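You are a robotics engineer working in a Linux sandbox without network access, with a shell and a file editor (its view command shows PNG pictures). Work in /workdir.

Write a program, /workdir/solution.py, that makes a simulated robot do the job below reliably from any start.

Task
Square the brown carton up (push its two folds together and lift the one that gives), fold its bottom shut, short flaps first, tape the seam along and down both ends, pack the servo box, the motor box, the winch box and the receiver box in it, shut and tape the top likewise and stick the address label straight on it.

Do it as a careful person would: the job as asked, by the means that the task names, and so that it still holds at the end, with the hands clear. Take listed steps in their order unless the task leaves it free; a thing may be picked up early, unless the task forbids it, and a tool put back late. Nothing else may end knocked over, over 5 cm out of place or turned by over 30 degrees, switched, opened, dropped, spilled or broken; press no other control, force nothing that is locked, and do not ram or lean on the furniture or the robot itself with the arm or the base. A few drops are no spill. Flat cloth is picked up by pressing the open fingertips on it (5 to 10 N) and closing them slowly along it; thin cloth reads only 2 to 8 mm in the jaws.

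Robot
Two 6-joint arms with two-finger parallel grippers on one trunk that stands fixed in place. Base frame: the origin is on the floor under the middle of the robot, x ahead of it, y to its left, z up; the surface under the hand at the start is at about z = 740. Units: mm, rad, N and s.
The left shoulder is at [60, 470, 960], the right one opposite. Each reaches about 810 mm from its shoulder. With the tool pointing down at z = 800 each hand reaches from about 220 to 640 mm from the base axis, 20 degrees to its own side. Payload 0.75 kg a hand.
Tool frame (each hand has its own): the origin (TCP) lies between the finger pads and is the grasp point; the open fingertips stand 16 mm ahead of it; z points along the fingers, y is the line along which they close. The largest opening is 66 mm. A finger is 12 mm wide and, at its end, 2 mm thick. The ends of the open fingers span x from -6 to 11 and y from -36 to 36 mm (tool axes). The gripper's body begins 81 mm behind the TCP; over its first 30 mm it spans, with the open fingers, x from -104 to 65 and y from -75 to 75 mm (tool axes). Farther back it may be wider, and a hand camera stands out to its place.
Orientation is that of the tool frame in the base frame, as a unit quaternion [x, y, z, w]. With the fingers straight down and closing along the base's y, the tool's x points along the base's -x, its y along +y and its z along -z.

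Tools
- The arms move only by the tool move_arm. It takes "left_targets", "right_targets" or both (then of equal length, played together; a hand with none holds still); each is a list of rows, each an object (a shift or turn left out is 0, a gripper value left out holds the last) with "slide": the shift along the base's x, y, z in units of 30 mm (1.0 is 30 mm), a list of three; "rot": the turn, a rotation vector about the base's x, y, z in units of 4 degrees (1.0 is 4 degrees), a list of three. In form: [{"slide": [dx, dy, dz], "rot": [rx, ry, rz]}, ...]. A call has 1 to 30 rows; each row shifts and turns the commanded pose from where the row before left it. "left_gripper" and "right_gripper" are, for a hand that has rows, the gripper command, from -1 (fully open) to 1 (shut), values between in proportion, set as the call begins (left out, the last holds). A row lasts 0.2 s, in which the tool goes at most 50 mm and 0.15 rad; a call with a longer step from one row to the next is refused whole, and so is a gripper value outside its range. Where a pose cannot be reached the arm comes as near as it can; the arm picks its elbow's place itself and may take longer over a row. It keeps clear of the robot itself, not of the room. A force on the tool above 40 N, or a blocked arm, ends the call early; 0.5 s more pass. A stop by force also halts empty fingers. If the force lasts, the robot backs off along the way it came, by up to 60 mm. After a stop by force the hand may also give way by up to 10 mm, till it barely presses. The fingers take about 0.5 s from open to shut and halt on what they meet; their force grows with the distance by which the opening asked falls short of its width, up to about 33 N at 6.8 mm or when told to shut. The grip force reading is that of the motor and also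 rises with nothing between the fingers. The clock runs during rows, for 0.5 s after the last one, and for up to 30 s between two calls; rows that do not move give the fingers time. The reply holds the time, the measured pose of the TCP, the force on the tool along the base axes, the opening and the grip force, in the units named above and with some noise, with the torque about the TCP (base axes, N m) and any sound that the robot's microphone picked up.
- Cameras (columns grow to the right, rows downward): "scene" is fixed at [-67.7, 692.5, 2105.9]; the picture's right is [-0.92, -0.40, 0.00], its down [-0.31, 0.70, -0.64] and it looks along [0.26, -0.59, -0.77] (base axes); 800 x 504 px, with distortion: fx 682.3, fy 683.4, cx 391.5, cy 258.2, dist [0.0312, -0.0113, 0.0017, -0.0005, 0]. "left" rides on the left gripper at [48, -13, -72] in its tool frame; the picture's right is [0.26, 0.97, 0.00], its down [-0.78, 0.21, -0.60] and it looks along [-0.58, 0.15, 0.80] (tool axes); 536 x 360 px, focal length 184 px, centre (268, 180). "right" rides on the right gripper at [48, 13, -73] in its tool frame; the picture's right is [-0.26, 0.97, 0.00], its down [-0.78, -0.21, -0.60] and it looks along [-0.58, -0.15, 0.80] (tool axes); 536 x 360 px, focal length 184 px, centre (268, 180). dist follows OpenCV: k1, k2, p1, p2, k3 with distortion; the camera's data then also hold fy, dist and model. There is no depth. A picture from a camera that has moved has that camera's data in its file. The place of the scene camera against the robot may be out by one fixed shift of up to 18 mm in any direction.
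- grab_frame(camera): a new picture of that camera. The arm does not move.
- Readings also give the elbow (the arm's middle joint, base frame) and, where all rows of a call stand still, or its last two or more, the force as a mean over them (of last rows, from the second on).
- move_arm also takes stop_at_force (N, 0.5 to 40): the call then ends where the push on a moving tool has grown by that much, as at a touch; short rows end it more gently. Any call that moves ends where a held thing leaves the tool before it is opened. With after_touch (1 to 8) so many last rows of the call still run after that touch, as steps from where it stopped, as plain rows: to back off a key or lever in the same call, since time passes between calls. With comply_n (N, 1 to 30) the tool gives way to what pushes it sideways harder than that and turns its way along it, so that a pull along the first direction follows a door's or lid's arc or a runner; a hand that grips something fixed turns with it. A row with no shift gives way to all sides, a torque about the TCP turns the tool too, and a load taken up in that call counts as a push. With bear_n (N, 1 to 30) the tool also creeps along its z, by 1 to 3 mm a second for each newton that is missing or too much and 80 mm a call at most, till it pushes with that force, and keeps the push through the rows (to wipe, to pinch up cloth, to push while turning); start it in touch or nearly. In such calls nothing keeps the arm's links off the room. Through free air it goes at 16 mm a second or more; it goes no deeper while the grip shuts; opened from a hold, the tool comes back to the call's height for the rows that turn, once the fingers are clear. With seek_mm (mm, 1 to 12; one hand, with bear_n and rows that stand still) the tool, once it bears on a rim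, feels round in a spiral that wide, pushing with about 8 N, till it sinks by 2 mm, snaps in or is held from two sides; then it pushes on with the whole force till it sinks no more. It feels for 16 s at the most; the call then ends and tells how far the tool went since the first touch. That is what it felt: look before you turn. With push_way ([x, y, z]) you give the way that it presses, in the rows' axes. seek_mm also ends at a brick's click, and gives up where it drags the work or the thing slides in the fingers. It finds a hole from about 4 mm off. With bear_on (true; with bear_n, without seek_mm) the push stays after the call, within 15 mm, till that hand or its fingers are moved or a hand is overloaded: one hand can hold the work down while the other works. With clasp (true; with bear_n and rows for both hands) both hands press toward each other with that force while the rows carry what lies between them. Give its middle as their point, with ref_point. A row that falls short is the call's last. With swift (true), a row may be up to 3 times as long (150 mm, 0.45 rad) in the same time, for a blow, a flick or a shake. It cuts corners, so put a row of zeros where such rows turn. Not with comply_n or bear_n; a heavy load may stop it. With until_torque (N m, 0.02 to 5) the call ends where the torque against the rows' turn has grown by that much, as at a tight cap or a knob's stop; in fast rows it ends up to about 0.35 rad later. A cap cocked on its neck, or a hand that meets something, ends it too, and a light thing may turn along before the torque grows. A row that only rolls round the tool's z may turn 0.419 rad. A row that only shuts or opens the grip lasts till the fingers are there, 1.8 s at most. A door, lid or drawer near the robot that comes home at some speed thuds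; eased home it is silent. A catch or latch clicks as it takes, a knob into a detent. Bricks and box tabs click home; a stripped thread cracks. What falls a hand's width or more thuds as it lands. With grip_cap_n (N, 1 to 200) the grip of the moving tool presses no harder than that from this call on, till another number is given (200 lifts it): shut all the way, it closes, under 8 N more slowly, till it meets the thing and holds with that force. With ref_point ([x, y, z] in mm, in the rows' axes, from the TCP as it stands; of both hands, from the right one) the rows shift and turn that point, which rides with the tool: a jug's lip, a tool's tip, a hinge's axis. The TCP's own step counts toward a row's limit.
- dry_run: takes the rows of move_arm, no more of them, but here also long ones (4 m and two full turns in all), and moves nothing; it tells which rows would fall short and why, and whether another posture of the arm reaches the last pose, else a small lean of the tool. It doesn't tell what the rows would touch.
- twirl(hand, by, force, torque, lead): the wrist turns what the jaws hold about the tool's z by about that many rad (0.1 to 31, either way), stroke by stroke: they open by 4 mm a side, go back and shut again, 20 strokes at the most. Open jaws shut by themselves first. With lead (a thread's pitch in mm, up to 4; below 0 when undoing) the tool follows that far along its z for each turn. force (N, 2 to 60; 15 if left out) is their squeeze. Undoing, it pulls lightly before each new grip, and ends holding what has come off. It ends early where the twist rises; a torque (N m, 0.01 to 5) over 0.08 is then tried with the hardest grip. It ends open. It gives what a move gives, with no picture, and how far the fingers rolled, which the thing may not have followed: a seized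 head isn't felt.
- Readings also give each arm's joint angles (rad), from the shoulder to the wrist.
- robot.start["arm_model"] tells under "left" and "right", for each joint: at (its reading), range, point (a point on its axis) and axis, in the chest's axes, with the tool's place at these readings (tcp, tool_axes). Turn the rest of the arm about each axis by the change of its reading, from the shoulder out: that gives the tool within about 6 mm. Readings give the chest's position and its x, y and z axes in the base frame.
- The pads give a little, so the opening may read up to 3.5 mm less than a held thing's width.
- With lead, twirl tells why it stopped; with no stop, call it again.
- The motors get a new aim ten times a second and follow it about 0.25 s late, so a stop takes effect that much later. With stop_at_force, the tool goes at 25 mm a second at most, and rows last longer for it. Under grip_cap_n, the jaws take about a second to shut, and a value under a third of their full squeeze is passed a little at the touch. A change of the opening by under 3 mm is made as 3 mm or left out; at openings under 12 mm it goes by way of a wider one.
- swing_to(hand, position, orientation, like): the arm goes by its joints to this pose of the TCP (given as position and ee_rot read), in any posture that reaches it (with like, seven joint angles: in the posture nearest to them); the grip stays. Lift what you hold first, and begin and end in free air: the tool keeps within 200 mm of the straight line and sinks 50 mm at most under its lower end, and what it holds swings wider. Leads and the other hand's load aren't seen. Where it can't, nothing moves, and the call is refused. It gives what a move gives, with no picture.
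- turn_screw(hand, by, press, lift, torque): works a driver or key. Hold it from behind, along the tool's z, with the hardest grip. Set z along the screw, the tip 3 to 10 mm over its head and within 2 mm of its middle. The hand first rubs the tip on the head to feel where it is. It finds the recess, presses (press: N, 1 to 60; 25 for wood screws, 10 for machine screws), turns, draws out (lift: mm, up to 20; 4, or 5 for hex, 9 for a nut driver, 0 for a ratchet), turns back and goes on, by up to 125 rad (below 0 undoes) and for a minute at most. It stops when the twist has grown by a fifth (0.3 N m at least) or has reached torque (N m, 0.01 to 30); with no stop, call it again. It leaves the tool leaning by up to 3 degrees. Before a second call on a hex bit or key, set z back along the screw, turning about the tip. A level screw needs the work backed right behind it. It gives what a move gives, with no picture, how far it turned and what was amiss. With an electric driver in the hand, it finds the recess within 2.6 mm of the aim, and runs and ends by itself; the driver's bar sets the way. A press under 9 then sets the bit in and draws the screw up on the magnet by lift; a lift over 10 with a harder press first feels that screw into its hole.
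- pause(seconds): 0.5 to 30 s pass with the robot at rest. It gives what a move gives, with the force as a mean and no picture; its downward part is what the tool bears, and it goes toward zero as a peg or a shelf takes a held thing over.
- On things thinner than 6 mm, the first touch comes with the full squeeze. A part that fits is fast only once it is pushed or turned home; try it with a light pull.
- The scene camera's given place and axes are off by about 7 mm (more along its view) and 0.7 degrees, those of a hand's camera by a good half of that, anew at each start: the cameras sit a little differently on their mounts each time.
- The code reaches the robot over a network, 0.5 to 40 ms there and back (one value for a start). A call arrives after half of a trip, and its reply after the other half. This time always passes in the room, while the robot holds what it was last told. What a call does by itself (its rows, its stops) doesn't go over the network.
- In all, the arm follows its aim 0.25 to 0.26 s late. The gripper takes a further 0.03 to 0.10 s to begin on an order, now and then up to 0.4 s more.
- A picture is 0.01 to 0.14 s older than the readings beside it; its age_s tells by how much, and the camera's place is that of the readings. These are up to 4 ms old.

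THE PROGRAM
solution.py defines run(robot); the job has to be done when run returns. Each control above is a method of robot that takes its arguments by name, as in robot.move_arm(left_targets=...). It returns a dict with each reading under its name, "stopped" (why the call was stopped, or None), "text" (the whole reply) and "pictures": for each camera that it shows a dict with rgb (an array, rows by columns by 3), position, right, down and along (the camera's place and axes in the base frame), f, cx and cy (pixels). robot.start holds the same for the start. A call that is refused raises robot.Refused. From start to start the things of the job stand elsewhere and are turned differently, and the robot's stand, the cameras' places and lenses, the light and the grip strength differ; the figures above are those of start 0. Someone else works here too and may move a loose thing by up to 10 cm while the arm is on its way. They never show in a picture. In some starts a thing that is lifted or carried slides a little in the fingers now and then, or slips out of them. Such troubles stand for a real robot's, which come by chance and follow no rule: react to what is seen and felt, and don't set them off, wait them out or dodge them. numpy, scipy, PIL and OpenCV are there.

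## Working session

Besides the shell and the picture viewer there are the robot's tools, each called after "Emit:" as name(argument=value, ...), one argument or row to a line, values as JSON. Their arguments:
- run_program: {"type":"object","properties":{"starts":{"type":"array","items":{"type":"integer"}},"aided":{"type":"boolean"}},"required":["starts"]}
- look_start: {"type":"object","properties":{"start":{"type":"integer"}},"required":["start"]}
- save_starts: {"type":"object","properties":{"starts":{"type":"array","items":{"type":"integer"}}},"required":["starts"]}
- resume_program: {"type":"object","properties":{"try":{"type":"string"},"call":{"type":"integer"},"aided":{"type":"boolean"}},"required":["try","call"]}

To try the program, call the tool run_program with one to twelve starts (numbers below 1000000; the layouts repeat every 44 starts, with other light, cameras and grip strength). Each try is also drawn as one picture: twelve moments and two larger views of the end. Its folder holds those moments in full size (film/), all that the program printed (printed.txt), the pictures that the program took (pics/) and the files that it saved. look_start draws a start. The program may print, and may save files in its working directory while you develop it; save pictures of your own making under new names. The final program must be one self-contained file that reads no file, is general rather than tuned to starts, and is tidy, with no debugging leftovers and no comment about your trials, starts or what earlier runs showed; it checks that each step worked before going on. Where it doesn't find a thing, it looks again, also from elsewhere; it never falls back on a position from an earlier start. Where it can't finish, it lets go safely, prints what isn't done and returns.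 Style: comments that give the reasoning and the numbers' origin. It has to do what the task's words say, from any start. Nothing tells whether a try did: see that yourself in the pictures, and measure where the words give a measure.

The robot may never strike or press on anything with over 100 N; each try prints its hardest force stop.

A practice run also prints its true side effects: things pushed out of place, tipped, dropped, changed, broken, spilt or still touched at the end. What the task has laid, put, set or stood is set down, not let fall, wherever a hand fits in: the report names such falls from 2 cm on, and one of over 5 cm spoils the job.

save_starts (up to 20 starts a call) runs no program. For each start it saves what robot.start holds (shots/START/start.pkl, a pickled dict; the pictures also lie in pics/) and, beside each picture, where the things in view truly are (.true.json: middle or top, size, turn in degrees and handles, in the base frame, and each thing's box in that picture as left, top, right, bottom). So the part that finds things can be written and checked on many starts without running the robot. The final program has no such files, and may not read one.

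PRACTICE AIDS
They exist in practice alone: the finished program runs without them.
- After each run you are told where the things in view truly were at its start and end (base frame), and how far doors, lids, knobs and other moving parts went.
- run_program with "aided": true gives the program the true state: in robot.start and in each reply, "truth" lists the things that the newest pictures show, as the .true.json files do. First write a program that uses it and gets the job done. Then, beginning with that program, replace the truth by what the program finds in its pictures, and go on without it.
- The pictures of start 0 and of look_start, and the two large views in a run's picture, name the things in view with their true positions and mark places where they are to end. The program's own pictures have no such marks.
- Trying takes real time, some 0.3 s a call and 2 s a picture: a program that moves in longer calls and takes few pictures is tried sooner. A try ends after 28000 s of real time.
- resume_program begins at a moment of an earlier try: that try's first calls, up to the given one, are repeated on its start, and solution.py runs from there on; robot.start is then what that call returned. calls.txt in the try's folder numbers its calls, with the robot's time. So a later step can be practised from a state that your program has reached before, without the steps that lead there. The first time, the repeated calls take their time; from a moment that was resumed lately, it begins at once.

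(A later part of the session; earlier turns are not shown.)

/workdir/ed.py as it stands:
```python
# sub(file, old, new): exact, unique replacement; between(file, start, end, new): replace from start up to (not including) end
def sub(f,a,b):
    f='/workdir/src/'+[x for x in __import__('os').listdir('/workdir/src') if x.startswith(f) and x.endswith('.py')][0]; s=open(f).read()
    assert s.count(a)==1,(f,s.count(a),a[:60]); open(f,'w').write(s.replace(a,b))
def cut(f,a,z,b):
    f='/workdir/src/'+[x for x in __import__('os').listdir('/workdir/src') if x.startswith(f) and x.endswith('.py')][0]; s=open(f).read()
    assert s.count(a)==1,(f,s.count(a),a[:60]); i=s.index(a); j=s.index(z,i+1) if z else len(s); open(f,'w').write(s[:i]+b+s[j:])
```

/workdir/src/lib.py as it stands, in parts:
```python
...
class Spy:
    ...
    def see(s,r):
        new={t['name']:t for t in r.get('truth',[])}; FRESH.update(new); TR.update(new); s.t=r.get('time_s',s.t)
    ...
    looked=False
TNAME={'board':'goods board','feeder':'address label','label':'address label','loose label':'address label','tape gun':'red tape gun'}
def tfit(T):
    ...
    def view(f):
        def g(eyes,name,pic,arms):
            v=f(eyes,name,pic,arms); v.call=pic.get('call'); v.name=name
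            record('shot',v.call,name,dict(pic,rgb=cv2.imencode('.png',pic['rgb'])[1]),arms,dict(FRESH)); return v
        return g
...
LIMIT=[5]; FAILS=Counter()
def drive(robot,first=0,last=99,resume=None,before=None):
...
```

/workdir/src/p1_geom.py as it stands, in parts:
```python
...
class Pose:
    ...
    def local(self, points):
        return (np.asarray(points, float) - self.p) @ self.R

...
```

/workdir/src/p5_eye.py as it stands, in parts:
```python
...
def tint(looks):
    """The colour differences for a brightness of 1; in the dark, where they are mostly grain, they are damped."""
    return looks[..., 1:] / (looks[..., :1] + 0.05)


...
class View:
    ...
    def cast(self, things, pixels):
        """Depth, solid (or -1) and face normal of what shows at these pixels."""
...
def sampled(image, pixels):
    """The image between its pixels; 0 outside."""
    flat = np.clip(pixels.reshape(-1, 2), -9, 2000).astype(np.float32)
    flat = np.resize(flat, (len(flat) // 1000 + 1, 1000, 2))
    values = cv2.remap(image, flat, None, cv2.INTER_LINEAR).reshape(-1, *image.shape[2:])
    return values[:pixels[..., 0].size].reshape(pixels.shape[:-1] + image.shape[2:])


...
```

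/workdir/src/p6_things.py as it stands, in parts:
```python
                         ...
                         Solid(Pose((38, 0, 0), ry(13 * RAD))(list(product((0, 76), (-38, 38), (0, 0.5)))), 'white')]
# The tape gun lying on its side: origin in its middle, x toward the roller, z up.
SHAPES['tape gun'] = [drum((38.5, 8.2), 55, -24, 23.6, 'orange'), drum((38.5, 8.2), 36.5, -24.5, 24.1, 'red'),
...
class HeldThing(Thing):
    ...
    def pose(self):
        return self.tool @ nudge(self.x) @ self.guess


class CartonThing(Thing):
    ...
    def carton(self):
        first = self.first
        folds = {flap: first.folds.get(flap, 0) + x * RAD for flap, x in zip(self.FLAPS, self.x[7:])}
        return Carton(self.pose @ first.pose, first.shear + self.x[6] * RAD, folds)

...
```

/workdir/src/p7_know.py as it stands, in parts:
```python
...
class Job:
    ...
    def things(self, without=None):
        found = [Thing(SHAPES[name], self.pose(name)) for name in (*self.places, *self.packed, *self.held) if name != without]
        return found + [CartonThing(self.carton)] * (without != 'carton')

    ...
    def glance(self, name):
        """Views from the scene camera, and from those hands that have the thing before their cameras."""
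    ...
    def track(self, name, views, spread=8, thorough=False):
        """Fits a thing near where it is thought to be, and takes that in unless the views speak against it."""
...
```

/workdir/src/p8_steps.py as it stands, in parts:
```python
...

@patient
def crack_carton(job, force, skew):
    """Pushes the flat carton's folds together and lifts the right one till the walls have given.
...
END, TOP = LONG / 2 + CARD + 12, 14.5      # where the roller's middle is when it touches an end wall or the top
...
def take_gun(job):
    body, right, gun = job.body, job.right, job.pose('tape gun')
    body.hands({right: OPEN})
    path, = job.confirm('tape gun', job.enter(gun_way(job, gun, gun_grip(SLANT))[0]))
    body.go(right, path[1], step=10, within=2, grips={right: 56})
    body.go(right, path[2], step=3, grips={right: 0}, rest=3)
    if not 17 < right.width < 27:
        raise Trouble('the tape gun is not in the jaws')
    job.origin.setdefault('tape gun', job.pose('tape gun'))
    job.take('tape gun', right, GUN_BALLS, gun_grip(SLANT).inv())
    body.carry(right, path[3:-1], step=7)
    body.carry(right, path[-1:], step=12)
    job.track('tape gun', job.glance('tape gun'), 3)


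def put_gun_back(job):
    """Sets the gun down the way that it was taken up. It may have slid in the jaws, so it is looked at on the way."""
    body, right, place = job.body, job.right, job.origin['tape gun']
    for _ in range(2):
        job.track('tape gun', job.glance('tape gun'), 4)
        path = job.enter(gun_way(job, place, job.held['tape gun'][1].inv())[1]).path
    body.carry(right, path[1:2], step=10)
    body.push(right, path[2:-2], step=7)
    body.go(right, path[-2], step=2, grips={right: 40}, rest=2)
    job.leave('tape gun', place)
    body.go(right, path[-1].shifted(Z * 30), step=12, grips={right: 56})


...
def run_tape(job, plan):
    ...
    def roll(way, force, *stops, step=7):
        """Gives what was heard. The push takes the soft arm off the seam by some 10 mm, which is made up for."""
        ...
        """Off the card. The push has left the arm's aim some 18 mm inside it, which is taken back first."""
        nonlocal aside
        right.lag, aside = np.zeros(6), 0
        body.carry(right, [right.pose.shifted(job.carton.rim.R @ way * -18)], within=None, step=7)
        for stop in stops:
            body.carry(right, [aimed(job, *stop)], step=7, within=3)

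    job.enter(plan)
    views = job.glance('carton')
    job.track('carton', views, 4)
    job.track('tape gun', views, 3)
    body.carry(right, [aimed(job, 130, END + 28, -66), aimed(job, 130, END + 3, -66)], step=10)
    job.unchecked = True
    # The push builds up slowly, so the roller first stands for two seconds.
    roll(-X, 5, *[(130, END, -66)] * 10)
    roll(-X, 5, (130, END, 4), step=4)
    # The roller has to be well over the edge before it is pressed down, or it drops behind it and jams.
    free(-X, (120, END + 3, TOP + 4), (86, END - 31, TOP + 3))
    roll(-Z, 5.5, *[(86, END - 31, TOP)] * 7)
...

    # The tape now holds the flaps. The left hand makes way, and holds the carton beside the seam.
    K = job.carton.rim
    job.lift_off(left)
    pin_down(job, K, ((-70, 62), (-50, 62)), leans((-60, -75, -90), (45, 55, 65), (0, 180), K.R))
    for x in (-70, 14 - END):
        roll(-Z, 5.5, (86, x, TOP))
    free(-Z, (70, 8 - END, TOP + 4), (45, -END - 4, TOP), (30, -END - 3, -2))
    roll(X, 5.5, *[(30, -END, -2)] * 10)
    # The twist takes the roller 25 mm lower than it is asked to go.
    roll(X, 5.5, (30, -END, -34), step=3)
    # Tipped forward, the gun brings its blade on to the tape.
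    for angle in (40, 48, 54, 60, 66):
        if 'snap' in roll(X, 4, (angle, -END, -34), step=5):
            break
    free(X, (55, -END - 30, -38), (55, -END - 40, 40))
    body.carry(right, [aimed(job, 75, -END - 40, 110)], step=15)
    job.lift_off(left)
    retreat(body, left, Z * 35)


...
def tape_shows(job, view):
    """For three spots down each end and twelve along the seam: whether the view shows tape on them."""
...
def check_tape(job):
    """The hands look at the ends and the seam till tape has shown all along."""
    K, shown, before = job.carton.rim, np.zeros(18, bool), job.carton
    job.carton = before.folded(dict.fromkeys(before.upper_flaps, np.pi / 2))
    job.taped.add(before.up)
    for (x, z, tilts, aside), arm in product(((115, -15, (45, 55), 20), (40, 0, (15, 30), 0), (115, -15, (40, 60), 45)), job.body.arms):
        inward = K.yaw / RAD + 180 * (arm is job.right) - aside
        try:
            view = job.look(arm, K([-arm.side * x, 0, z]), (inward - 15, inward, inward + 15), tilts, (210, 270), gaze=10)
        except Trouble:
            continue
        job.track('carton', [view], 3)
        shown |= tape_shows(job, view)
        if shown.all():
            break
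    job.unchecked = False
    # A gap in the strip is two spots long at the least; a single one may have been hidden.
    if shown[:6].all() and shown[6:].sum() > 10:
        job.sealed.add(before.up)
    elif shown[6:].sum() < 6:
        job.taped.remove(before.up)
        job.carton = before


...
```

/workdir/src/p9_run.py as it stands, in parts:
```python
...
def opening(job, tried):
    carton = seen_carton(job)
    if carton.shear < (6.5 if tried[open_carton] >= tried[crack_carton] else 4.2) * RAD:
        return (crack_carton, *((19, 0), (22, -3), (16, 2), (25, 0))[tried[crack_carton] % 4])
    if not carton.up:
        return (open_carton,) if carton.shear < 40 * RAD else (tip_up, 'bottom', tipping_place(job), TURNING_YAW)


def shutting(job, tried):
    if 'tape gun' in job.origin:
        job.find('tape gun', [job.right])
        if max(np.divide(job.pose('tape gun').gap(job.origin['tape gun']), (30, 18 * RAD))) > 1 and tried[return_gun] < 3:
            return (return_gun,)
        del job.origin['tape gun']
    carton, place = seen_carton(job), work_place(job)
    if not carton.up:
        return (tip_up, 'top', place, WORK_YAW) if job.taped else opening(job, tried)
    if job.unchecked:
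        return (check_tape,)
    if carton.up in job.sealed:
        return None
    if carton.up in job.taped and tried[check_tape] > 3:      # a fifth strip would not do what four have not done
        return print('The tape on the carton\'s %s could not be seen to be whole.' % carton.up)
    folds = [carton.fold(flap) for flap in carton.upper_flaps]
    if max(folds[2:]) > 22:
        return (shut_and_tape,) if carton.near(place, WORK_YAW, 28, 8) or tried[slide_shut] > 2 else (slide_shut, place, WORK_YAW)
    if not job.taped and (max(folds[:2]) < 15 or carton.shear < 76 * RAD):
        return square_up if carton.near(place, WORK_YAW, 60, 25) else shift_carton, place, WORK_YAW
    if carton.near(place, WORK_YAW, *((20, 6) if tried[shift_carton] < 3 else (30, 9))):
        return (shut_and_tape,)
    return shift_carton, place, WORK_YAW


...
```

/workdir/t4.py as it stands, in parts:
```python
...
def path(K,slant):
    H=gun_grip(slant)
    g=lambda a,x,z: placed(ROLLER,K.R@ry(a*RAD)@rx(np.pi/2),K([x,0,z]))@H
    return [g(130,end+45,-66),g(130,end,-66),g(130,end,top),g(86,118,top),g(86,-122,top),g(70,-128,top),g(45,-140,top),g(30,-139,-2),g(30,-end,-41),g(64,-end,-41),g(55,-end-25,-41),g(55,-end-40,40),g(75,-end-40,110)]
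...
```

View /workdir/v/a.png

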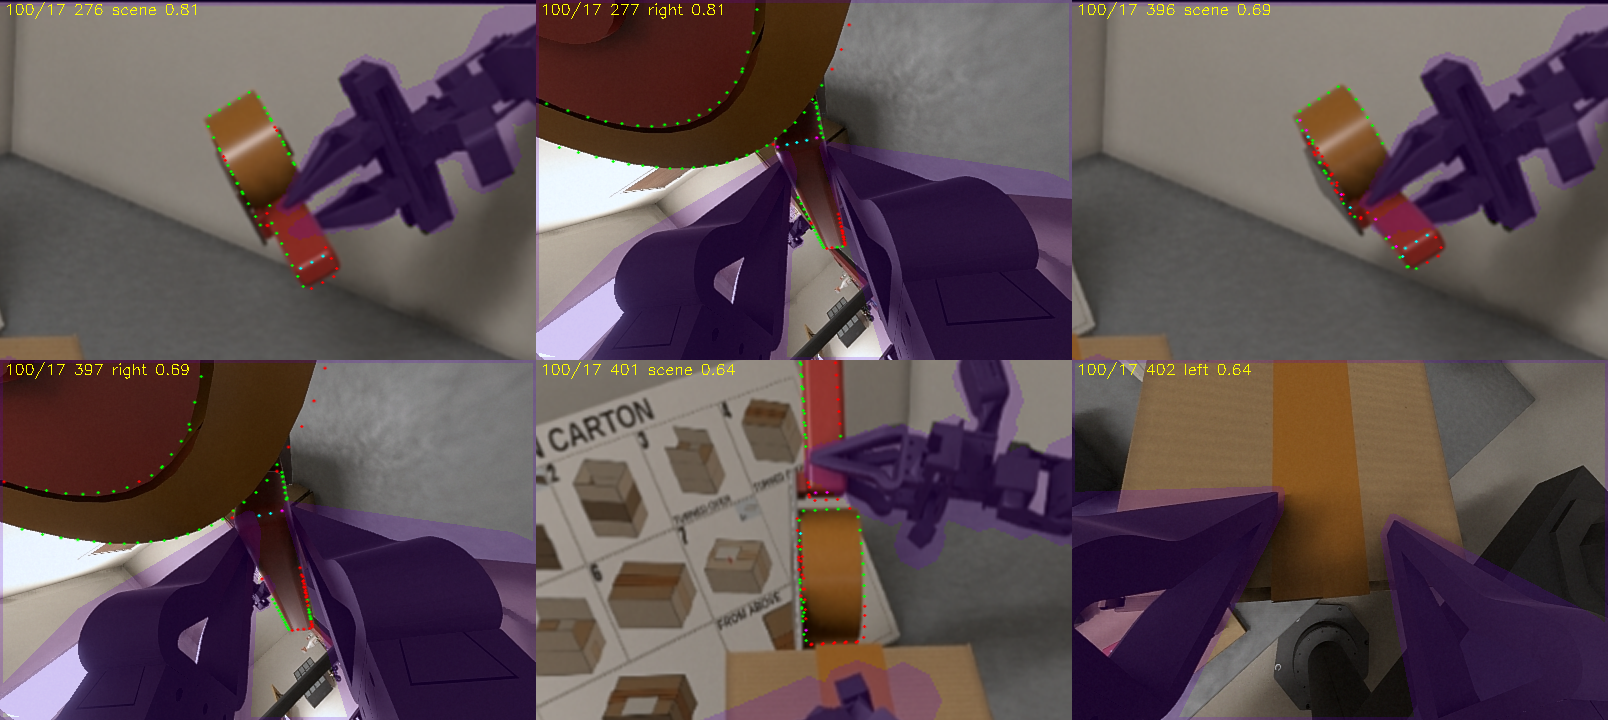

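```bash
cd /workdir; sed -n 1,200p src/p6_things.py | grep -n -A22 "class HeldThing"; cat > t17.py <<'E'
# in-hand gun tracks: roller error across the gun's plane, for several priors
import sys; sys.path.insert(0,'src'); from lib import *
for run in sys.argv[1:]:
    R=Rec(run)
    for r in R.seen:
        if r[2]!='tape gun' or r[0]!='track' or 'red tape gun' not in r[6]: continue
        k=[x for x in R.seen if x[1]==r[1]].index(r); s=''
        for sp in (3,8,14):
            job,name,views=R.at(r[1],k)
            if name not in job.held: break
            before=job.held[name][1]; m=job.track(name,views,sp); G=job.pose(name); t=FRESH['red tape gun']
            c,h=G.local(np.array(t['centre'])+job.gauge),G.local(np.array(t['handles'][0])+job.gauge)
            s+=f" | {m.part*100:.0f}% c{I(c)} roll z{c[2]+(c[2]-h[2])*141.5/94:.0f}"
        if s: print(run,r[1],''.join(v.name[0] for v in views),s)
E
python t17.py 100/17 100/14 097/3 097/11 2>&1 | cut -c1-150
```

```text
35:class HeldThing(Thing):
36-    """Between the jaws a thing can slide along them and swivel, but hardly move across."""
37-
38-    def __init__(self, solids, tool, guess, spread):
39-        super().__init__(solids, guess, spread * vec(1, 0.15, 1, 0.2, 1.5, 0.3))
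40-        self.tool = tool
41-
42-    @property
43-    def pose(self):
44-        return self.tool @ nudge(self.x) @ self.guess
45-
46-
47-class CartonThing(Thing):
48-    """The carton with its shear and its flaps' angles as further unknowns."""
49-
50-    FLAPS = list(product(WALLS, ('top', 'bottom')))
51-    PLATES = [cuboid((0, -length / 2, -CARD / 2), (height, length / 2, CARD / 2), 'card')
52-              for _, length, height in Carton(Pose()).plates().values()]
53-
54-    def __init__(self, carton, spread=(0,) * 6, shear=0, flaps=None):
55-        super().__init__(self.PLATES, Pose(carton.middle), [*spread, shear] + [(flaps or {}).get(f, 0) for f in self.FLAPS])
56-        self.first = Carton(self.guess.inv() @ carton.pose, carton.shear, carton.folds)
57-
100/17 277 sr  | 55% c[0,0,-16] roll z-11 | 81% c[0,1,-1] roll z-3 | 80% c[0,1,-1] roll z-3
100/17 282 sl  | 35% c[1,-4,-17] roll z-12 | 70% c[-2,-4,-4] roll z-9 | 78% c[-2,-5,-3] roll z-8
100/17 327 sr  | 2% c[6,-9,-18] roll z-16 | 84% c[2,-4,-2] roll z-9 | 87% c[2,-3,-1] roll z-8
100/17 335 sr  | 4% c[4,-4,-22] roll z-30 | 77% c[2,0,-1] roll z-3 | 82% c[2,0,-1] roll z-5
100/17 397 sr  | 66% c[1,1,-1] roll z-2 | 69% c[1,1,-1] roll z-4 | 67% c[1,2,-1] roll z-4
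100/17 402 sl  | 58% c[3,-3,-2] roll z-2 | 64% c[1,-3,-2] roll z-7 | 73% c[0,-2,-2] roll z-7
100/17 446 sr  | 7% c[12,-9,-1] roll z-0 | 75% c[3,-5,-3] roll z-8 | 84% c[3,-4,-2] roll z-9
100/17 455 sr  | 71% c[3,0,0] roll z-0 | 74% c[2,1,0] roll z-3 | 77% c[1,1,-1] roll z-4
100/17 878 sr  | 65% c[2,1,-1] roll z-4 | 67% c[1,1,-1] roll z-4 | 70% c[1,2,-2] roll z-5
100/17 883 sl  | 56% c[3,-3,-2] roll z-3 | 70% c[-2,-4,-2] roll z-8 | 73% c[-2,-4,-2] roll z-8
100/17 931 sr  | 3% c[8,-9,-3] roll z-6 | 62% c[2,-5,-3] roll z-11 | 75% c[2,-4,-4] roll z-12
100/17 937 sr  | 71% c[3,0,1] roll z-0 | 73% c[2,0,1] roll z1 | 74% c[2,0,1] roll z0
100/14 249 sr  | 75% c[3,-2,0] roll z-1 | 74% c[3,-1,0] roll z-1 | 74% c[3,-1,-1] roll z-1
100/14 254 sl  | 53% c[3,-1,0] roll z-1 | 48% c[3,-1,0] roll z-1 | 47% c[3,-1,0] roll z-1
100/14 298 sr  | 75% c[3,-2,-1] roll z-1 | 76% c[2,-2,-1] roll z-2 | 76% c[2,-1,-1] roll z-2
100/14 305 slr  | 67% c[3,-1,-1] roll z-2 | 66% c[3,0,-1] roll z-3 | 67% c[3,0,-2] roll z-3
100/14 359 sr  | 75% c[3,-1,-1] roll z-1 | 75% c[3,0,-1] roll z-1 | 75% c[3,0,-1] roll z-2
100/14 363 sl  | 57% c[2,-2,-2] roll z-3 | 53% c[2,-2,-2] roll z-3 | 52% c[2,-2,-2] roll z-3
100/14 409 sr  | 76% c[3,-2,-1] roll z-1 | 78% c[2,-2,-1] roll z-1 | 78% c[2,-2,-1] roll z-1
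100/14 416 slr  | 66% c[3,0,-1] roll z-2 | 66% c[3,0,-2] roll z-3 | 66% c[3,1,-2] roll z-4
100/14 836 sr  | 73% c[3,0,-1] roll z-2 | 74% c[3,0,-1] roll z-2 | 74% c[3,1,-1] roll z-2
100/14 841 sl  | 60% c[1,-1,0] roll z-2 | 62% c[0,-1,0] roll z-1 | 63% c[0,-1,1] roll z0
100/14 882 sr  | 73% c[3,-2,-1] roll z-2 | 74% c[2,-1,-1] roll z-2 | 75% c[2,-1,-1] roll z-2
100/14 889 slr  | 72% c[3,0,-1] roll z-1 | 74% c[2,0,-1] roll z-1 | 76% c[2,1,-2] roll z-2
100/14 941 slr  | 71% c[2,0,-1] roll z-2 | 71% c[2,0,-1] roll z-2 | 69% c[2,1,-1] roll z-2
100/14 945 sl  | 67% c[0,-1,0] roll z-1 | 66% c[-1,0,1] roll z0 | 65% c[-1,0,1] roll z1
100/14 986 sr  | 76% c[2,-1,-1] roll z-3 | 76% c[2,-1,-1] roll z-3 | 75% c[2,-1,-1] roll z-3
100/14 992 sr  | 74% c[3,0,-1] roll z-1 | 74% c[3,0,-1] roll z-2 | 77% c[3,0,-2] roll z-3
097/3 235 sr  | 79% c[4,-1,-1] roll z-3 | 76% c[4,0,-1] roll z-2 | 77% c[4,1,0] roll z-1
097/3 240 sl  | 77% c[2,0,-3] roll z-4 | 88% c[-2,-3,-3] roll z1 | 88% c[-2,-3,-3] roll z1
097/3 281 sr  | 70% c[0,-3,-3] roll z-4 | 78% c[0,-2,-2] roll z-4 | 84% c[0,-2,-2] roll z-4
097/3 287 slr  | 76% c[4,-1,-1] roll z-3 | 78% c[4,0,-1] roll z-4 | 77% c[4,0,-1] roll z-4
097/3 736 sr  | 75% c[4,-1,-1] roll z-2 | 73% c[4,0,0] roll z-1 | 76% c[4,0,0] roll z-0
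097/3 740 sl  | 75% c[2,1,-4] roll z-5 | 90% c[-3,-1,-3] roll z-0 | 90% c[-3,-1,-3] roll z1
097/3 789 sr  | 73% c[1,-2,-1] roll z-3 | 76% c[1,-2,-1] roll z-3 | 76% c[1,-2,-1] roll z-3
097/3 795 sr  | 83% c[3,-1,-2] roll z-5 | 85% c[4,-1,-2] roll z-4 | 84% c[4,0,-2] roll z-4
097/3 850 slr  | 71% c[4,-1,-1] roll z-1 | 72% c[4,0,-1] roll z-1 | 72% c[4,0,-1] roll z-1
097/3 854 sl  | 83% c[2,-1,-4] roll z-6 | 81% c[-1,-1,-4] roll z-5 | 88% c[-4,-2,-3] roll z-3
097/3 896 sr  | 72% c[1,-2,-2] roll z-5 | 76% c[1,-1,-1] roll z-4 | 77% c[1,-1,-1] roll z-4
097/3 902 sr  | 84% c[3,0,-1] roll z-3 | 86% c[3,0,-1] roll z-3 | 87% c[3,1,-1] roll z-3
097/11 269 sr  | 80% c[3,1,-1] roll z-3 | 79% c[3,1,0] roll z-2 | 80% c[3,1,0] roll z-2
097/11 274 sl  | 64% c[0,-3,-2] roll z-1 | 64% c[-1,-3,-2] roll z-2 | 64% c[-1,-3,-2] roll z-2
097/11 316 sr  | 63% c[0,-3,1] roll z-1 | 80% c[0,-1,3] roll z2 | 80% c[0,-1,3] roll z1
097/11 323 slr  | 82% c[3,2,-1] roll z-3 | 82% c[3,1,0] roll z-1 | 84% c[3,2,-1] roll z-2
097/11 758 sr  | 79% c[3,1,1] roll z0 | 80% c[3,1,1] roll z0 | 81% c[3,1,0] roll z-0
097/11 763 sl  | 69% c[0,-3,-2] roll z-3 | 70% c[-1,-4,-3] roll z-4 | 70% c[-1,-4,-3] roll z-5
097/11 810 sr  | 58% c[5,-6,1] roll z-3 | 81% c[1,-2,2] roll z0 | 81% c[1,-2,2] roll z-0
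097/11 816 slr  | 62% c[6,1,-1] roll z-4 | 73% c[3,1,-3] roll z-6 | 74% c[3,1,-3] roll z-7
```

```bash
cd /workdir; cat > t13.py <<'E'
# tape contrasts in the looks of check_tape
import sys; sys.path.insert(0,'src'); from lib import *
for run in sys.argv[1:]:
    R=Rec(run); cks=[r for r in R.all if r[0]=='ck']
    for a,b in zip(cks,cks[1:]+[(0,9999)]):
        if a[2]!='check_tape': continue
        print(run,a[1])
        for r in R.seen:
            if not(a[1]<r[1]<=b[1] and r[2]=='carton' and len(r[3])==1): continue
            job,name,views=R.at(r[1]); job.track(name,views,3); view=views[0]
            if view.name=='scene': continue
            spots = [(side * (LONG + CARD) / 2, z) for side in (-1, 1) for z in (-12, -26, -40)] + [(x, CARD) for x in range(-110, 111, 20)]
            points = job.carton.rim([[(x, y, z) for y in (-12, 12, -40, 40)] for x, z in spots])
            pixels, depth = view.pixels(points), view.camera().local(points)[..., 2]
            clear = ((np.abs(view.cast(job.things(), pixels.reshape(-1, 2))[0].reshape(depth.shape) - depth) < 12) & (sampled(view.clear, pixels) > 0.99)).all(1)
            looks = sampled(cv2.blur(view.image, (3, 3)), pixels); o,l=tint(looks).sum(-1), looks[..., 0]
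            do=o[:,:2].min(1)-o[:,2:].mean(1); dl=l[:,:2].mean(1)/l[:,2:].mean(1); sh=tape_shows(job,view)
            print(' ',r[1],view.name[0],' '.join(('|' if k in(3,6) else '')+(f"{x*100:.0f}/{y*100:.0f}{'' if s else '!'}" if c else '-') for k,(x,y,c,s) in enumerate(zip(do,dl,clear,sh))))
E
python t13.py 100/14 100/17
```

```text
100/14 317
  320 l 69/80 72/80 72/79 |- - - |48/95 48/83 48/84 50/88 50/89 46/89 - - - - - -
  323 r - - - |37/91 32/92 29/95 |- - 44/86 46/89 49/90 48/88 50/85 43/88 34/90 22/98 3/108! -23/133!
  325 l 27/97 32/97 30/98 |- - - |63/88 64/86 62/82 63/81 64/83 63/83 63/81 63/83 63/83 - - -
  327 r - - - |- - - |57/95 55/88 53/86 54/85 51/86 44/88 34/89 22/94 13/100 5/104! - -
  329 l 74/77 71/79 69/79 |- - - |68/81 66/80 64/82 61/83 60/83 58/84 54/84 51/86 49/87 44/90 - -
  331 r - - - |32/93 30/94 30/94 |- - - 54/85 54/85 53/86 50/85 44/88 36/92 24/97 6/107! -16/125!
100/14 429
  432 l 72/79 72/79 73/78 |- - - |44/96 48/81 50/84 50/88 50/89 50/87 - - - - - -
  435 r - - - |33/94 31/94 31/95 |- - 43/87 46/88 49/90 50/87 50/86 47/86 38/89 24/96 5/108! -20/130!
  437 l 23/103 28/98 28/98 |- - - |62/89 63/86 64/82 60/83 64/83 62/82 61/83 63/82 60/84 - - -
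  439 r - - - |- - - |- 52/91 55/85 54/85 49/87 46/86 36/89 25/93 11/101! 6/104! - -
  441 l 74/76 71/78 72/79 |- - - |68/80 67/81 63/82 61/83 59/85 56/84 53/86 51/86 45/89 43/91 43/91 -
  443 r - - - |34/95 31/95 29/96 |- - - 56/85 55/85 53/87 48/86 46/87 39/90 27/96 11/104! -15/124!
100/14 901
  904 l -3/106! 1/101! 1/101! |- - - |46/94 48/84 51/83 50/86 50/87 45/88 - - - - - -
  907 r - - - |43/93 41/90 38/92 |- 36/88 41/85 45/87 49/88 49/87 53/84 45/87 37/90 28/93 9/103! -17/125!
  909 l 4/99! 1/104! 5/103! |- - - |62/82 61/88 58/90 59/84 61/84 62/83 63/83 61/82 61/82 61/83 61/82 72/84
  911 r - - - |- - - |49/96 46/90 50/93 51/90 47/90 47/89 38/91 26/94 12/100 4/105! - -
  913 l -2/104! -2/105! 3/104! |- - - |54/86 59/82 58/77 55/77 55/82 54/86 - - - - - -
  915 r - - - |45/89 44/92 46/90 |- - - 45/80 48/83 51/86 52/86 48/86 42/88 33/91 14/100 -9/114!
100/14 1004
  1007 l 70/75 69/74 73/70 |- - - |51/77 56/80 55/85 - - - - - - - - -
  1010 r - - - |40/95 39/93 41/92 |- 42/80 44/87 48/87 50/85 51/85 49/85 48/87 39/89 28/94 7/103! -17/125!
  1012 l 18/100 12/105 8/109! |- - - |60/84 60/88 58/89 59/87 63/84 61/84 62/84 62/82 60/82 61/82 60/82 77/83
100/17 348
  351 l 63/82 65/81 65/82 |- - - |40/93 46/90 47/91 50/91 47/89 44/89 - - - - - -
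  354 r - - - |-1/102! -1/102! 5/102! |- 46/90 52/90 54/88 54/87 53/86 51/85 47/86 38/89 28/95 10/106! -10/120!
  356 l 35/93 33/94 31/96 |- - - |60/84 62/85 62/82 62/82 60/85 63/82 61/83 57/83 59/84 - - -
  358 r - - - |- - - |59/89 52/88 56/86 56/85 54/85 44/88 35/90 22/93 9/102! 5/105! 16/99 -
  360 l 68/77 66/80 67/81 |- - - |64/82 63/82 61/83 61/83 57/85 54/85 51/86 - - - - -
  362 r - - - |-1/105! 2/100! 12/97 |61/89 57/84 52/85 51/85 44/89 36/92 28/94 17/101 2/111! -18/133 -38/160 -57/190
100/17 468
  471 l 66/81 64/82 65/80 |- - - |40/92 45/90 50/89 49/89 49/89 47/88 44/89 - - - - -
  474 r - - - |39/93 36/94 33/93 |- 44/90 50/88 54/87 55/87 56/85 54/84 49/86 43/87 31/94 17/102 -5/116!
  476 l 34/98 36/92 34/93 |- - - |62/84 61/85 63/82 60/83 60/84 62/82 61/82 60/83 60/83 - - -
  478 r - - - |- - - |57/88 53/89 56/85 54/86 51/85 42/88 32/91 19/95 8/102! 9/104! 21/96 -
  480 l 71/77 68/78 69/81 |- - - |65/82 63/82 62/82 62/83 57/86 55/86 51/85 49/87 - - - -
  482 r - - - |25/100 21/98 21/99 |61/88 57/84 54/85 49/86 46/89 39/91 30/94 19/100 3/111! -16/130 -36/157 -54/185
100/17 950
  953 l 58/77 59/76 61/72 |- - - |54/78 55/81 54/85 54/85 - - - - - - - -
  956 r - - - |40/95 43/92 46/92 |- 48/81 52/86 53/86 55/84 54/85 52/84 47/86 38/89 27/94 9/106! -14/125!
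  958 l 17/97 13/99 11/102! |- - - |61/80 55/84 56/84 55/83 58/85 57/86 58/84 58/84 61/81 58/83 61/82 66/82/workdir/t13.py:17: RuntimeWarning: invalid value encountered in divide
  do=o[:,:2].min(1)-o[:,2:].mean(1); dl=l[:,:2].mean(1)/l[:,2:].mean(1); sh=tape_shows(job,view)
```

```bash
cd /workdir; python - <<'E'
from ed import *
sub('p8','''    for (x, z, tilts, aside), arm in product(((115, -15, (45, 55), 20), (40, 0, (15, 30), 0), (115, -15, (40, 60), 45)), job.body.arms):
        inward''','''    seam, end, askance = (40, 0, (15, 30), 0), (115, -15, (45, 55), 20), (115, -15, (40, 60), 45)
    # Half in the glare of a lamp, tape looks like card; so there are more views than it mostly takes.
    for arm, (x, z, tilts, aside) in zip((job.left, job.left, job.right, job.right, job.left, job.right),
                                         (seam, end, end, seam, askance, askance)):
        inward''')
sub('p8','''    job.origin.setdefault('tape gun', job.pose('tape gun'))
''','''    # Its place stays the same from strip to strip, unless someone has moved it.
    job.origin.setdefault('tape gun', job.home['tape gun'] if gun_at(job, job.home['tape gun']) else job.pose('tape gun'))
''')
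sub('p8','''@patient
def take_gun(job):''','''def gun_at(job, place):
    return max(np.divide(job.pose('tape gun').gap(place), (25, 15 * RAD))) < 1


@patient
def take_gun(job):''')
sub('p9',"if max(np.divide(job.pose('tape gun').gap(job.origin['tape gun']), (30, 18 * RAD))) > 1 and tried","if not gun_at(job, job.origin['tape gun']) and tried")
sub('p8',"job.track('tape gun', job.glance('tape gun'), 3)\n\n","job.track('tape gun', job.glance('tape gun'), 10)\n\n")
sub('p8',"job.track('tape gun', job.glance('tape gun'), 4)","job.track('tape gun', job.glance('tape gun'), 10)")
sub('p8','''    views = job.glance('carton')
    job.track('carton', views, 4)
    job.track('tape gun', views, 3)''','''    views = [job.see(camera) for camera in ('scene', 'left', 'right')]
    job.track('carton', views, 4)
    job.track('tape gun', views, 8)''')
sub('p8','''    roll(X, 5.5, *[(30, -END, -2)] * 10)
    # The twist takes the roller 25 mm lower than it is asked to go.
    roll(X, 5.5, (30, -END, -34), step=3)
''','''    # The twist takes the roller up to 25 mm lower than it is asked to go. It stands till tape is heard to come off the roll.
    for z in (-2, 2, 5):
        if 'rip' in roll(X, 5.5, *[(30, -END, z)] * 10):
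            break
    roll(X, 5.5, (30, -END, -31), step=2.5)
''')
sub('p8',"(angle, -END, -34), step=5)","(angle, -END, -31), step=5)")
E
grep -n "roll(" src/p8_steps.py; cat > solution.py <<F
import sys; sys.path.insert(0,'/workdir/src')
from lib import *
def run(robot):
    LIMIT[0]=4
    def nxt(job,tried):
        s=opening(job,tried)
        return None if s and s[0] is tip_up else s
    STAGES[1]=('open',nxt)
    drive(robot,0,2)
F
```

```text
545:    def roll(way, force, *stops, step=7):
569:    roll(-X, 5, *[(130, END, -66)] * 10)
570:    roll(-X, 5, (130, END, 4), step=4)
573:    roll(-Z, 5.5, *[(86, END - 31, TOP)] * 7)
575:        roll(-Z, 5.5, (86, x, TOP))
584:        roll(-Z, 5.5, (86, x, TOP))
588:        if 'rip' in roll(X, 5.5, *[(30, -END, z)] * 10):
590:    roll(X, 5.5, (30, -END, -31), step=2.5)
593:        if 'snap' in roll(X, 4, (angle, -END, -31), step=5):
```

Emit:
run_program(
  starts=[0,16,17,11],
  aided=true,
)

```text
start 0: the program ran to its end; ended at 225 s after 122 calls; force stops 0; side effects: none; picture: runs/102_start0/film.png
truly, at the start (base frame, mm): brown carton middle [350.0, -270.0, 742.0], turned -95.0 degrees; servo box middle [294.0, 46.0, 765.0], turned -92.0 degrees; brown carton inside top [306.0, -266.0, 828.0], turned -95.0 degrees; motor box middle [291.0, -54.0, 769.0], turned -92.0 degrees; winch box middle [388.0, 42.0, 767.0], turned -92.0 degrees; receiver box middle [385.0, -58.0, 761.0], turned -92.0 degrees; address label middle [529.0, -4.0, 815.0], turned -90.0 degrees; brown carton back top flap middle [429.0, -447.0, 752.0], turned to 0.0 degrees (shut 90.0, open 0.0); brown carton back wall middle [335.0, -439.0, 752.0], turned to 178.0 degrees (shut 90.0, open 0.0); brown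 carton front top flap middle [444.0, -278.0, 742.0], turned to 0.0 degrees (shut 90.0, open 0.0); brown carton left top flap middle [443.0, -243.0, 749.0], turned to 0.0 degrees (shut 90.0, open 0.0); brown carton left wall middle [353.0, -235.0, 749.0], turned to 2.0 degrees (shut 90.0, open 0.0); goods board middle [339.0, -6.0, 744.0], turned -92.0 degrees; brown carton back bottom flap middle [242.0, -431.0, 752.0], turned to 0.0 degrees (shut 90.0, open 0.0); brown carton front bottom flap middle [257.0, -262.0, 742.0], turned to 0.0 degrees (shut 90.0, open 0.0); leaflet middle [723.0, -315.0, 873.0], turned -91.0 degrees
truly, at the end (base frame, mm): brown carton middle [262.0, -293.0, 876.0], turned -80.0 degrees; servo box middle [294.0, 46.0, 765.0], turned -92.0 degrees; brown carton inside top [348.0, -279.0, 921.0], turned -80.0 degrees; motor box middle [288.0, -47.0, 769.0], turned -91.0 degrees; winch box middle [388.0, 42.0, 767.0], turned -92.0 degrees; receiver box middle [342.0, -61.0, 761.0], turned -94.0 degrees; address label middle [529.0, -4.0, 815.0], turned -90.0 degrees; brown carton right bottom flap middle [369.0, -420.0, 966.0], turned to -0.0 degrees (shut 90.0, open 0.0); brown carton right wall middle [369.0, -420.0, 876.0], turned to 75.5 degrees (shut 90.0, open 0.0); brown carton front bottom flap middle [262.0, -293.0, 970.0], turned to 0.1 degrees (shut 90.0, open 0.0); brown carton back bottom flap middle [437.0, -306.0, 970.0], turned to -2.4 degrees (shut 90.0, open 0.0); brown carton right top flap middle [369.0, -420.0, 787.0], turned to 0.0 degrees (shut 90.0, open 0.0); brown carton back wall middle [435.0, -306.0, 876.0], turned to 104.5 degrees (shut 90.0, open 0.0); red tape gun middle [422.0, -653.0, 769.0], turned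 13.0 degrees; brown carton left bottom flap middle [329.0, -180.0, 966.0], turned to 0.0 degrees (shut 90.0, open 0.0); brown carton back top flap middle [434.0, -307.0, 783.0], turned to 1.4 degrees (shut 90.0, open 0.0)
truly, parts that move: brown carton back top flap turns from 90 (shut) to 0 (open) degrees: 0 at the start, 0 to 1.4 on the way, 1.4 at the end; brown carton back wall turns from 90 (shut) to 0 (open) degrees: 178 at the start, 45 to 178 on the way, 104.5 at the end; brown carton front top flap turns from 90 (shut) to 0 (open) degrees: 0 at the start, 0 to 1.3 on the way, 1.2 at the end; brown carton left top flap turns from 90 (shut) to 0 (open) degrees: 0 at the start, 0 to 0 on the way, 0 at the end; brown carton left wall turns from 90 (shut) to 0 (open) degrees: 2 at the start, 2 to 116.8 on the way, 75.5 at the end; brown carton back bottom flap turns from 90 (shut) to 0 (open) degrees: 0 at the start, -16.4 to 0 on the way, -2.4 at the end; brown carton front bottom flap turns from 90 (shut) to 0 (open) degrees: 0 at the start, 0 to 0.1 on the way, 0.1 at the end; brown carton left bottom flap turns from 90 (shut) to 0 (open) degrees: 0 at the start, 0 to 0 on the way, 0 at the end
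DONE

start 16: the program ran to its end; ended at 252 s after 138 calls; force stops 1, the hardest at 40 N; side effects: none; picture: runs/102_start16/film.png
truly, at the start (base frame, mm): brown carton middle [395.0, -48.0, 742.0], turned -90.0 degrees; servo box middle [285.0, 250.0, 765.0], turned -94.0 degrees; brown carton inside top [350.0, -48.0, 828.0], turned -90.0 degrees; motor box middle [278.0, 150.0, 769.0], turned -94.0 degrees; winch box middle [379.0, 244.0, 767.0], turned -94.0 degrees; receiver box middle [372.0, 144.0, 761.0], turned -94.0 degrees; address label middle [519.0, 182.0, 815.0], turned -90.0 degrees; goods board middle [329.0, 197.0, 744.0], turned -94.0 degrees; brown carton left bottom flap middle [305.0, -13.0, 749.0], turned to 0.0 degrees (shut 90.0, open 0.0); brown carton front bottom flap middle [301.0, -48.0, 742.0], turned to 0.0 degrees (shut 90.0, open 0.0); label feeder middle [545.0, 182.0, 777.0], turned -90.0 degrees; brown carton back bottom flap middle [301.0, -218.0, 752.0], turned to 0.0 degrees (shut 90.0, open 0.0); brown carton left wall middle [395.0, -13.0, 749.0], turned to 2.0 degrees (shut 90.0, open 0.0); brown carton back wall middle [395.0, -218.0, 752.0], turned to 178.0 degrees (shut 90.0, open 0.0); brown carton left top flap middle [485.0, -13.0, 749.0], turned to 0.0 degrees (shut 90.0, open 0.0); brown carton front top flap middle [489.0, -48.0, 742.0], turned to 0.0 degrees (shut 90.0, open 0.0)
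truly, at the end (base frame, mm): brown carton middle [259.0, -136.0, 876.0], turned -80.0 degrees; servo box middle [285.0, 249.0, 765.0], turned -94.0 degrees; brown carton inside top [345.0, -120.0, 921.0], turned -80.0 degrees; motor box middle [279.0, 150.0, 769.0], turned -94.0 degrees; winch box middle [379.0, 244.0, 767.0], turned -94.0 degrees; receiver box middle [372.0, 152.0, 761.0], turned -94.0 degrees; address label middle [519.0, 182.0, 815.0], turned -90.0 degrees; brown carton right bottom flap middle [367.0, -259.0, 966.0], turned to -0.0 degrees (shut 90.0, open 0.0); brown carton right wall middle [367.0, -259.0, 876.0], turned to 77.4 degrees (shut 90.0, open 0.0); red tape gun middle [421.0, -423.0, 769.0], turned 2.0 degrees; brown carton right top flap middle [367.0, -259.0, 787.0], turned to -0.0 degrees (shut 90.0, open 0.0); brown carton front bottom flap middle [260.0, -136.0, 970.0], turned to 0.9 degrees (shut 90.0, open 0.0); brown carton back bottom flap middle [435.0, -142.0, 970.0], turned to -3.5 degrees (shut 90.0, open 0.0); brown carton back wall middle [433.0, -142.0, 876.0], turned to 102.6 degrees (shut 90.0, open 0.0)
truly, parts that move: brown carton left bottom flap turns from 90 (shut) to 0 (open) degrees: 0 at the start, 0 to 10.1 on the way, 1.1 at the end; brown carton front bottom flap turns from 90 (shut) to 0 (open) degrees: 0 at the start, -0.3 to 1 on the way, 0.9 at the end; brown carton back bottom flap turns from 90 (shut) to 0 (open) degrees: 0 at the start, -17.4 to 0.3 on the way, -3.5 at the end; brown carton left wall turns from 90 (shut) to 0 (open) degrees: 2 at the start, 2 to 124.5 on the way, 77.4 at the end; brown carton back wall turns from 90 (shut) to 0 (open) degrees: 178 at the start, 45 to 178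 on the way, 102.6 at the end; brown carton left top flap turns from 90 (shut) to 0 (open) degrees: 0 at the start, 0 to 0.1 on the way, 0.1 at the end; brown carton front top flap turns from 90 (shut) to 0 (open) degrees: 0 at the start, 0 to 0.2 on the way, 0.2 at the end; brown carton back top flap turns from 90 (shut) to 0 (open) degrees: 0 at the start, 0 to 1.6 on the way, 1.5 at the end
DONE

start 17: the program ran to its end; ended at 222 s after 119 calls; force stops 0; side effects: none; picture: runs/102_start17/film.png
truly, at the start (base frame, mm): brown carton middle [465.0, -215.0, 742.0], turned -79.0 degrees; servo box middle [389.0, 111.0, 765.0], turned -93.0 degrees; brown carton inside top [421.0, -224.0, 828.0], turned -79.0 degrees; motor box middle [384.0, 11.0, 769.0], turned -93.0 degrees; winch box middle [483.0, 106.0, 767.0], turned -93.0 degrees; receiver box middle [478.0, 7.0, 761.0], turned -93.0 degrees; address label middle [619.0, 32.0, 815.0], turned -90.0 degrees; brown carton back bottom flap middle [406.0, -400.0, 752.0], turned to 0.0 degrees (shut 90.0, open 0.0); brown carton front bottom flap middle [373.0, -233.0, 742.0], turned to 0.0 degrees (shut 90.0, open 0.0); brown carton left bottom flap middle [370.0, -198.0, 749.0], turned to 0.0 degrees (shut 90.0, open 0.0); goods board middle [434.0, 59.0, 744.0], turned -93.0 degrees; brown carton back wall middle [498.0, -382.0, 752.0], turned to 178.0 degrees (shut 90.0, open 0.0); brown carton left wall middle [458.0, -181.0, 749.0], turned to 2.0 degrees (shut 90.0, open 0.0); brown carton back top flap middle [590.0, -364.0, 752.0], turned to 0.0 degrees (shut 90.0, open 0.0); brown carton front top flap middle [557.0, -197.0, 742.0], turned to 0.0 degrees (shut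 90.0, open 0.0); brown carton left top flap middle [546.0, -163.0, 749.0], turned to 0.0 degrees (shut 90.0, open 0.0)
truly, at the end (base frame, mm): brown carton middle [336.0, -237.0, 876.0], turned -79.0 degrees; servo box middle [389.0, 111.0, 765.0], turned -93.0 degrees; motor box middle [373.0, 32.0, 769.0], turned -95.0 degrees; winch box middle [483.0, 106.0, 767.0], turned -93.0 degrees; receiver box middle [478.0, 7.0, 761.0], turned -93.0 degrees; address label middle [619.0, 32.0, 815.0], turned -90.0 degrees; brown carton right bottom flap middle [444.0, -359.0, 966.0], turned to -0.0 degrees (shut 90.0, open 0.0); brown carton right wall middle [445.0, -360.0, 876.0], turned to 76.9 degrees (shut 90.0, open 0.0); brown carton front bottom flap middle [336.0, -236.0, 970.0], turned to 1.0 degrees (shut 90.0, open 0.0); brown carton right top flap middle [444.0, -359.0, 787.0], turned to 0.1 degrees (shut 90.0, open 0.0); brown carton back bottom flap middle [511.0, -242.0, 970.0], turned to -3.3 degrees (shut 90.0, open 0.0); red tape gun middle [511.0, -617.0, 769.0], turned 34.0 degrees; brown carton back wall middle [509.0, -243.0, 876.0], turned to 103.1 degrees (shut 90.0, open 0.0); brown carton front top flap middle [337.0, -236.0, 783.0], turned to 1.4 degrees (shut 90.0, open 0.0); brown carton left bottom flap middle [400.0, -121.0, 966.0], turned to 1.1 degrees (shut 90.0, open 0.0); brown carton back top flap middle [508.0, -243.0, 783.0], turned to 1.7 degrees (shut 90.0, open 0.0)
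truly, parts that move: brown carton back bottom flap turns from 90 (shut) to 0 (open) degrees: 0 at the start, -17.1 to 0.2 on the way, -3.3 at the end; brown carton front bottom flap turns from 90 (shut) to 0 (open) degrees: 0 at the start, 0 to 2.2 on the way, 1 at the end; brown carton left bottom flap turns from 90 (shut) to 0 (open) degrees: 0 at the start, 0 to 8.4 on the way, 1.1 at the end; brown carton back wall turns from 90 (shut) to 0 (open) degrees: 178 at the start, 45 to 178 on the way, 103.1 at the end; brown carton left wall turns from 90 (shut) to 0 (open) degrees: 2 at the start, 2 to 135 on the way, 76.9 at the end; brown carton back top flap turns from 90 (shut) to 0 (open) degrees: 0 at the start, 0 to 1.9 on the way, 1.7 at the end; brown carton front top flap turns from 90 (shut) to 0 (open) degrees: 0 at the start, 0 to 1.4 on the way, 1.4 at the end; brown carton left top flap turns from 90 (shut) to 0 (open) degrees: 0 at the start, 0 to 0 on the way, 0 at the end
DONE

start 11: the program ran to its end; ended at 260 s after 147 calls; force stops 0; side effects: none; picture: runs/102_start11/film.png
truly, at the start (base frame, mm): brown carton middle [462.0, -116.0, 742.0], turned -85.0 degrees; servo box middle [384.0, 214.0, 765.0], turned -87.0 degrees; brown carton inside top [418.0, -120.0, 828.0], turned -85.0 degrees; motor box middle [388.0, 114.0, 769.0], turned -87.0 degrees; winch box middle [478.0, 219.0, 767.0], turned -87.0 degrees; receiver box middle [482.0, 119.0, 761.0], turned -87.0 degrees; address label middle [630.0, 165.0, 815.0], turned -97.0 degrees; brown carton left bottom flap middle [369.0, -89.0, 749.0], turned to 0.0 degrees (shut 90.0, open 0.0); brown carton front bottom flap middle [368.0, -125.0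, 742.0], turned to 0.0 degrees (shut 90.0, open 0.0); brown carton left wall middle [459.0, -81.0, 749.0], turned to 2.0 degrees (shut 90.0, open 0.0); brown carton back bottom flap middle [383.0, -294.0, 752.0], turned to 0.0 degrees (shut 90.0, open 0.0); brown carton back wall middle [477.0, -286.0, 752.0], turned to 178.0 degrees (shut 90.0, open 0.0); brown carton left top flap middle [549.0, -74.0, 749.0], turned to 0.0 degrees (shut 90.0, open 0.0); brown carton front top flap middle [555.0, -108.0, 742.0], turned to 0.0 degrees (shut 90.0, open 0.0); brown carton back top flap middle [570.0, -278.0, 752.0], turned to 0.0 degrees (shut 90.0, open 0.0); goods board middle [433.0, 166.0, 744.0], turned -87.0 degrees
truly, at the end (base frame, mm): brown carton middle [340.0, -138.0, 876.0], turned -79.0 degrees; servo box middle [384.0, 214.0, 765.0], turned -87.0 degrees; motor box middle [388.0, 114.0, 769.0], turned -87.0 degrees; winch box middle [478.0, 219.0, 767.0], turned -87.0 degrees; receiver box middle [482.0, 119.0, 761.0], turned -87.0 degrees; address label middle [630.0, 165.0, 815.0], turned -97.0 degrees; brown carton right bottom flap middle [449.0, -259.0, 966.0], turned to 0.0 degrees (shut 90.0, open 0.0); brown carton right wall middle [449.0, -259.0, 876.0], turned to 78.0 degrees (shut 90.0, open 0.0); red tape gun middle [516.0, -509.0, 769.0], turned 16.0 degrees; brown carton front bottom flap middle [341.0, -138.0, 970.0], turned to 1.0 degrees (shut 90.0, open 0.0); brown carton right top flap middle [449.0, -259.0, 787.0], turned to 0.0 degrees (shut 90.0, open 0.0); brown carton back bottom flap middle [516.0, -140.0, 970.0], turned to -2.9 degrees (shut 90.0, open 0.0)
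truly, parts that move: brown carton left bottom flap turns from 90 (shut) to 0 (open) degrees: 0 at the start, 0 to 0 on the way, 0 at the end; brown carton front bottom flap turns from 90 (shut) to 0 (open) degrees: 0 at the start, 0 to 1.3 on the way, 1 at the end; brown carton left wall turns from 90 (shut) to 0 (open) degrees: 2 at the start, 2 to 114.1 on the way, 78 at the end; brown carton back bottom flap turns from 90 (shut) to 0 (open) degrees: 0 at the start, -16.2 to 0.2 on the way, -2.9 at the end; brown carton back wall turns from 90 (shut) to 0 (open) degrees: 178 at the start, 45 to 178 on the way, 102 at the end; brown carton left top flap turns from 90 (shut) to 0 (open) degrees: 0 at the start, 0 to 0 on the way, 0 at the end; brown carton front top flap turns from 90 (shut) to 0 (open) degrees: 0 at the start, 0 to 1.1 on the way, 1 at the end; brown carton back top flap turns from 90 (shut) to 0 (open) degrees: 0 at the start, 0 to 1.1 on the way, 1.1 at the end
DONE
```

```bash
cd /workdir; python t15.py 102/0 102/16 102/17 102/11 | cut -c1-220; for s in 0 16 17 11; do python lg.py 102/$s 30 | cut -c1-170; done
```

```text
102/0 40 [349,-269] W2.0>12.6 L(-60,24,0)[-29,123,1] R(-173,15,-173)[-33,-307,4] | [-28,123,1] [-32,-306,0] F-5,13,7/-4,1,14 | [-30,125,0] [-34,-289,39] F2,7,12/-1,-18,-3
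102/16 39 [397,-51] W2.0>2.0 L(-87,13,-147)[-60,101,2] R(-96,2,-100)[-24,-326,3] | [-60,101,2] [-12,-324,4] F2,-3,9/-2,-1,4 | [-63,104,1] [-21,-308,42] F0,11,17/0,-17,-8
102/16 67 [394,-68] W2.0>12.0 L(-72,20,-148)[-28,120,2] R(-16,16,-18)[-31,-311,6] | [-29,119,2] [-32,-311,1] F-4,10,8/-4,1,3 | [-28,122,3] [-30,-292,42] F1,12,15/3,-15,-5
102/17 40 [463,-213] W2.0>11.2 L(-75,23,-150)[-28,126,0] R(-7,15,-7)[-34,-305,2] | [-29,126,0] [-22,-309,3] F-2,11,9/3,-1,4 | [-28,128,0] [-36,-289,40] F-2,16,13/-2,-14,-4
102/11 40 [457,-120] W2.0>2.0 L(-71,22,5)[-26,115,4] R(-94,2,-95)[-31,-310,7] | [-26,115,4] [-25,-312,1] F-2,4,8/1,1,5 | [-26,117,4] [-35,-295,35] F-3,14,12/-2,-15,-6
102/11 68 [451,-130] W2.0>11.4 L(-73,20,2)[-32,121,2] R(-94,5,-94)[-35,-308,4] | [-32,121,2] [-30,-306,3] F-6,9,10/1,-1,3 | [-32,122,1] [-35,-288,41] F2,11,12/2,-17,-4
##### 102_start0
== 38 stage 1
40 crack_carton 19 0
     left room 3 (-65, 24, 0) slack 22 q5 0.8
 69 hunt receiver slr 34/100%/3.4 [341,-59,761] y-7 | err[-3,0,0] y-3 0s
69 open_carton
     left room 5 (-78, 35, 120) slack 25 q5 0.7
 102 slr 371/92%/1.6 l[339,-346,823] y-5 W73 | err[-1,-6,-2] y3 W0
102 tip_up bottom [352,-295]
DONE 3 min cpu 26
##### 102_start16
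== 38 stage 1
39 crack_carton 19 0
>>62 stopped in row 21 (right hand): the force on the tool passed its limit at 40 N (the readings ar L[2,-3,1] R[3,0,2]
67 crack_carton 22 -3; 90 open_carton
 120 slr 310/97%/1.7 l[391,-163,826] y5 W80 | err[-2,-7,-2] y-3 W0
120 tip_up bottom [352,-139]
DONE 4 min cpu 27
##### 102_start17
== 38 stage 1
40 crack_carton 19 0; 68 open_carton
     right room 4 (63, 25, 55) slack 210 q5 0.8
 98 hunt motor slr 49/98%/2.1 [375,35,769] y-5 | err[1,2,0] y0 0s
98 tip_up bottom [425,-229]
DONE 3 min cpu 26
##### 102_start11
== 38 stage 1
40 crack_carton 19 0; 68 crack_carton 22 -3; 93 open_carton; 125 tip_up bottom [425,-140]
 141 slr 338/93%/1.8 b[422,-140,876] y10 W78 bb-5 rb-4 | err[-12,9,-3] y-6 W0 T[-1. -0.1 0.1]
DONE 4 min cpu 27
```

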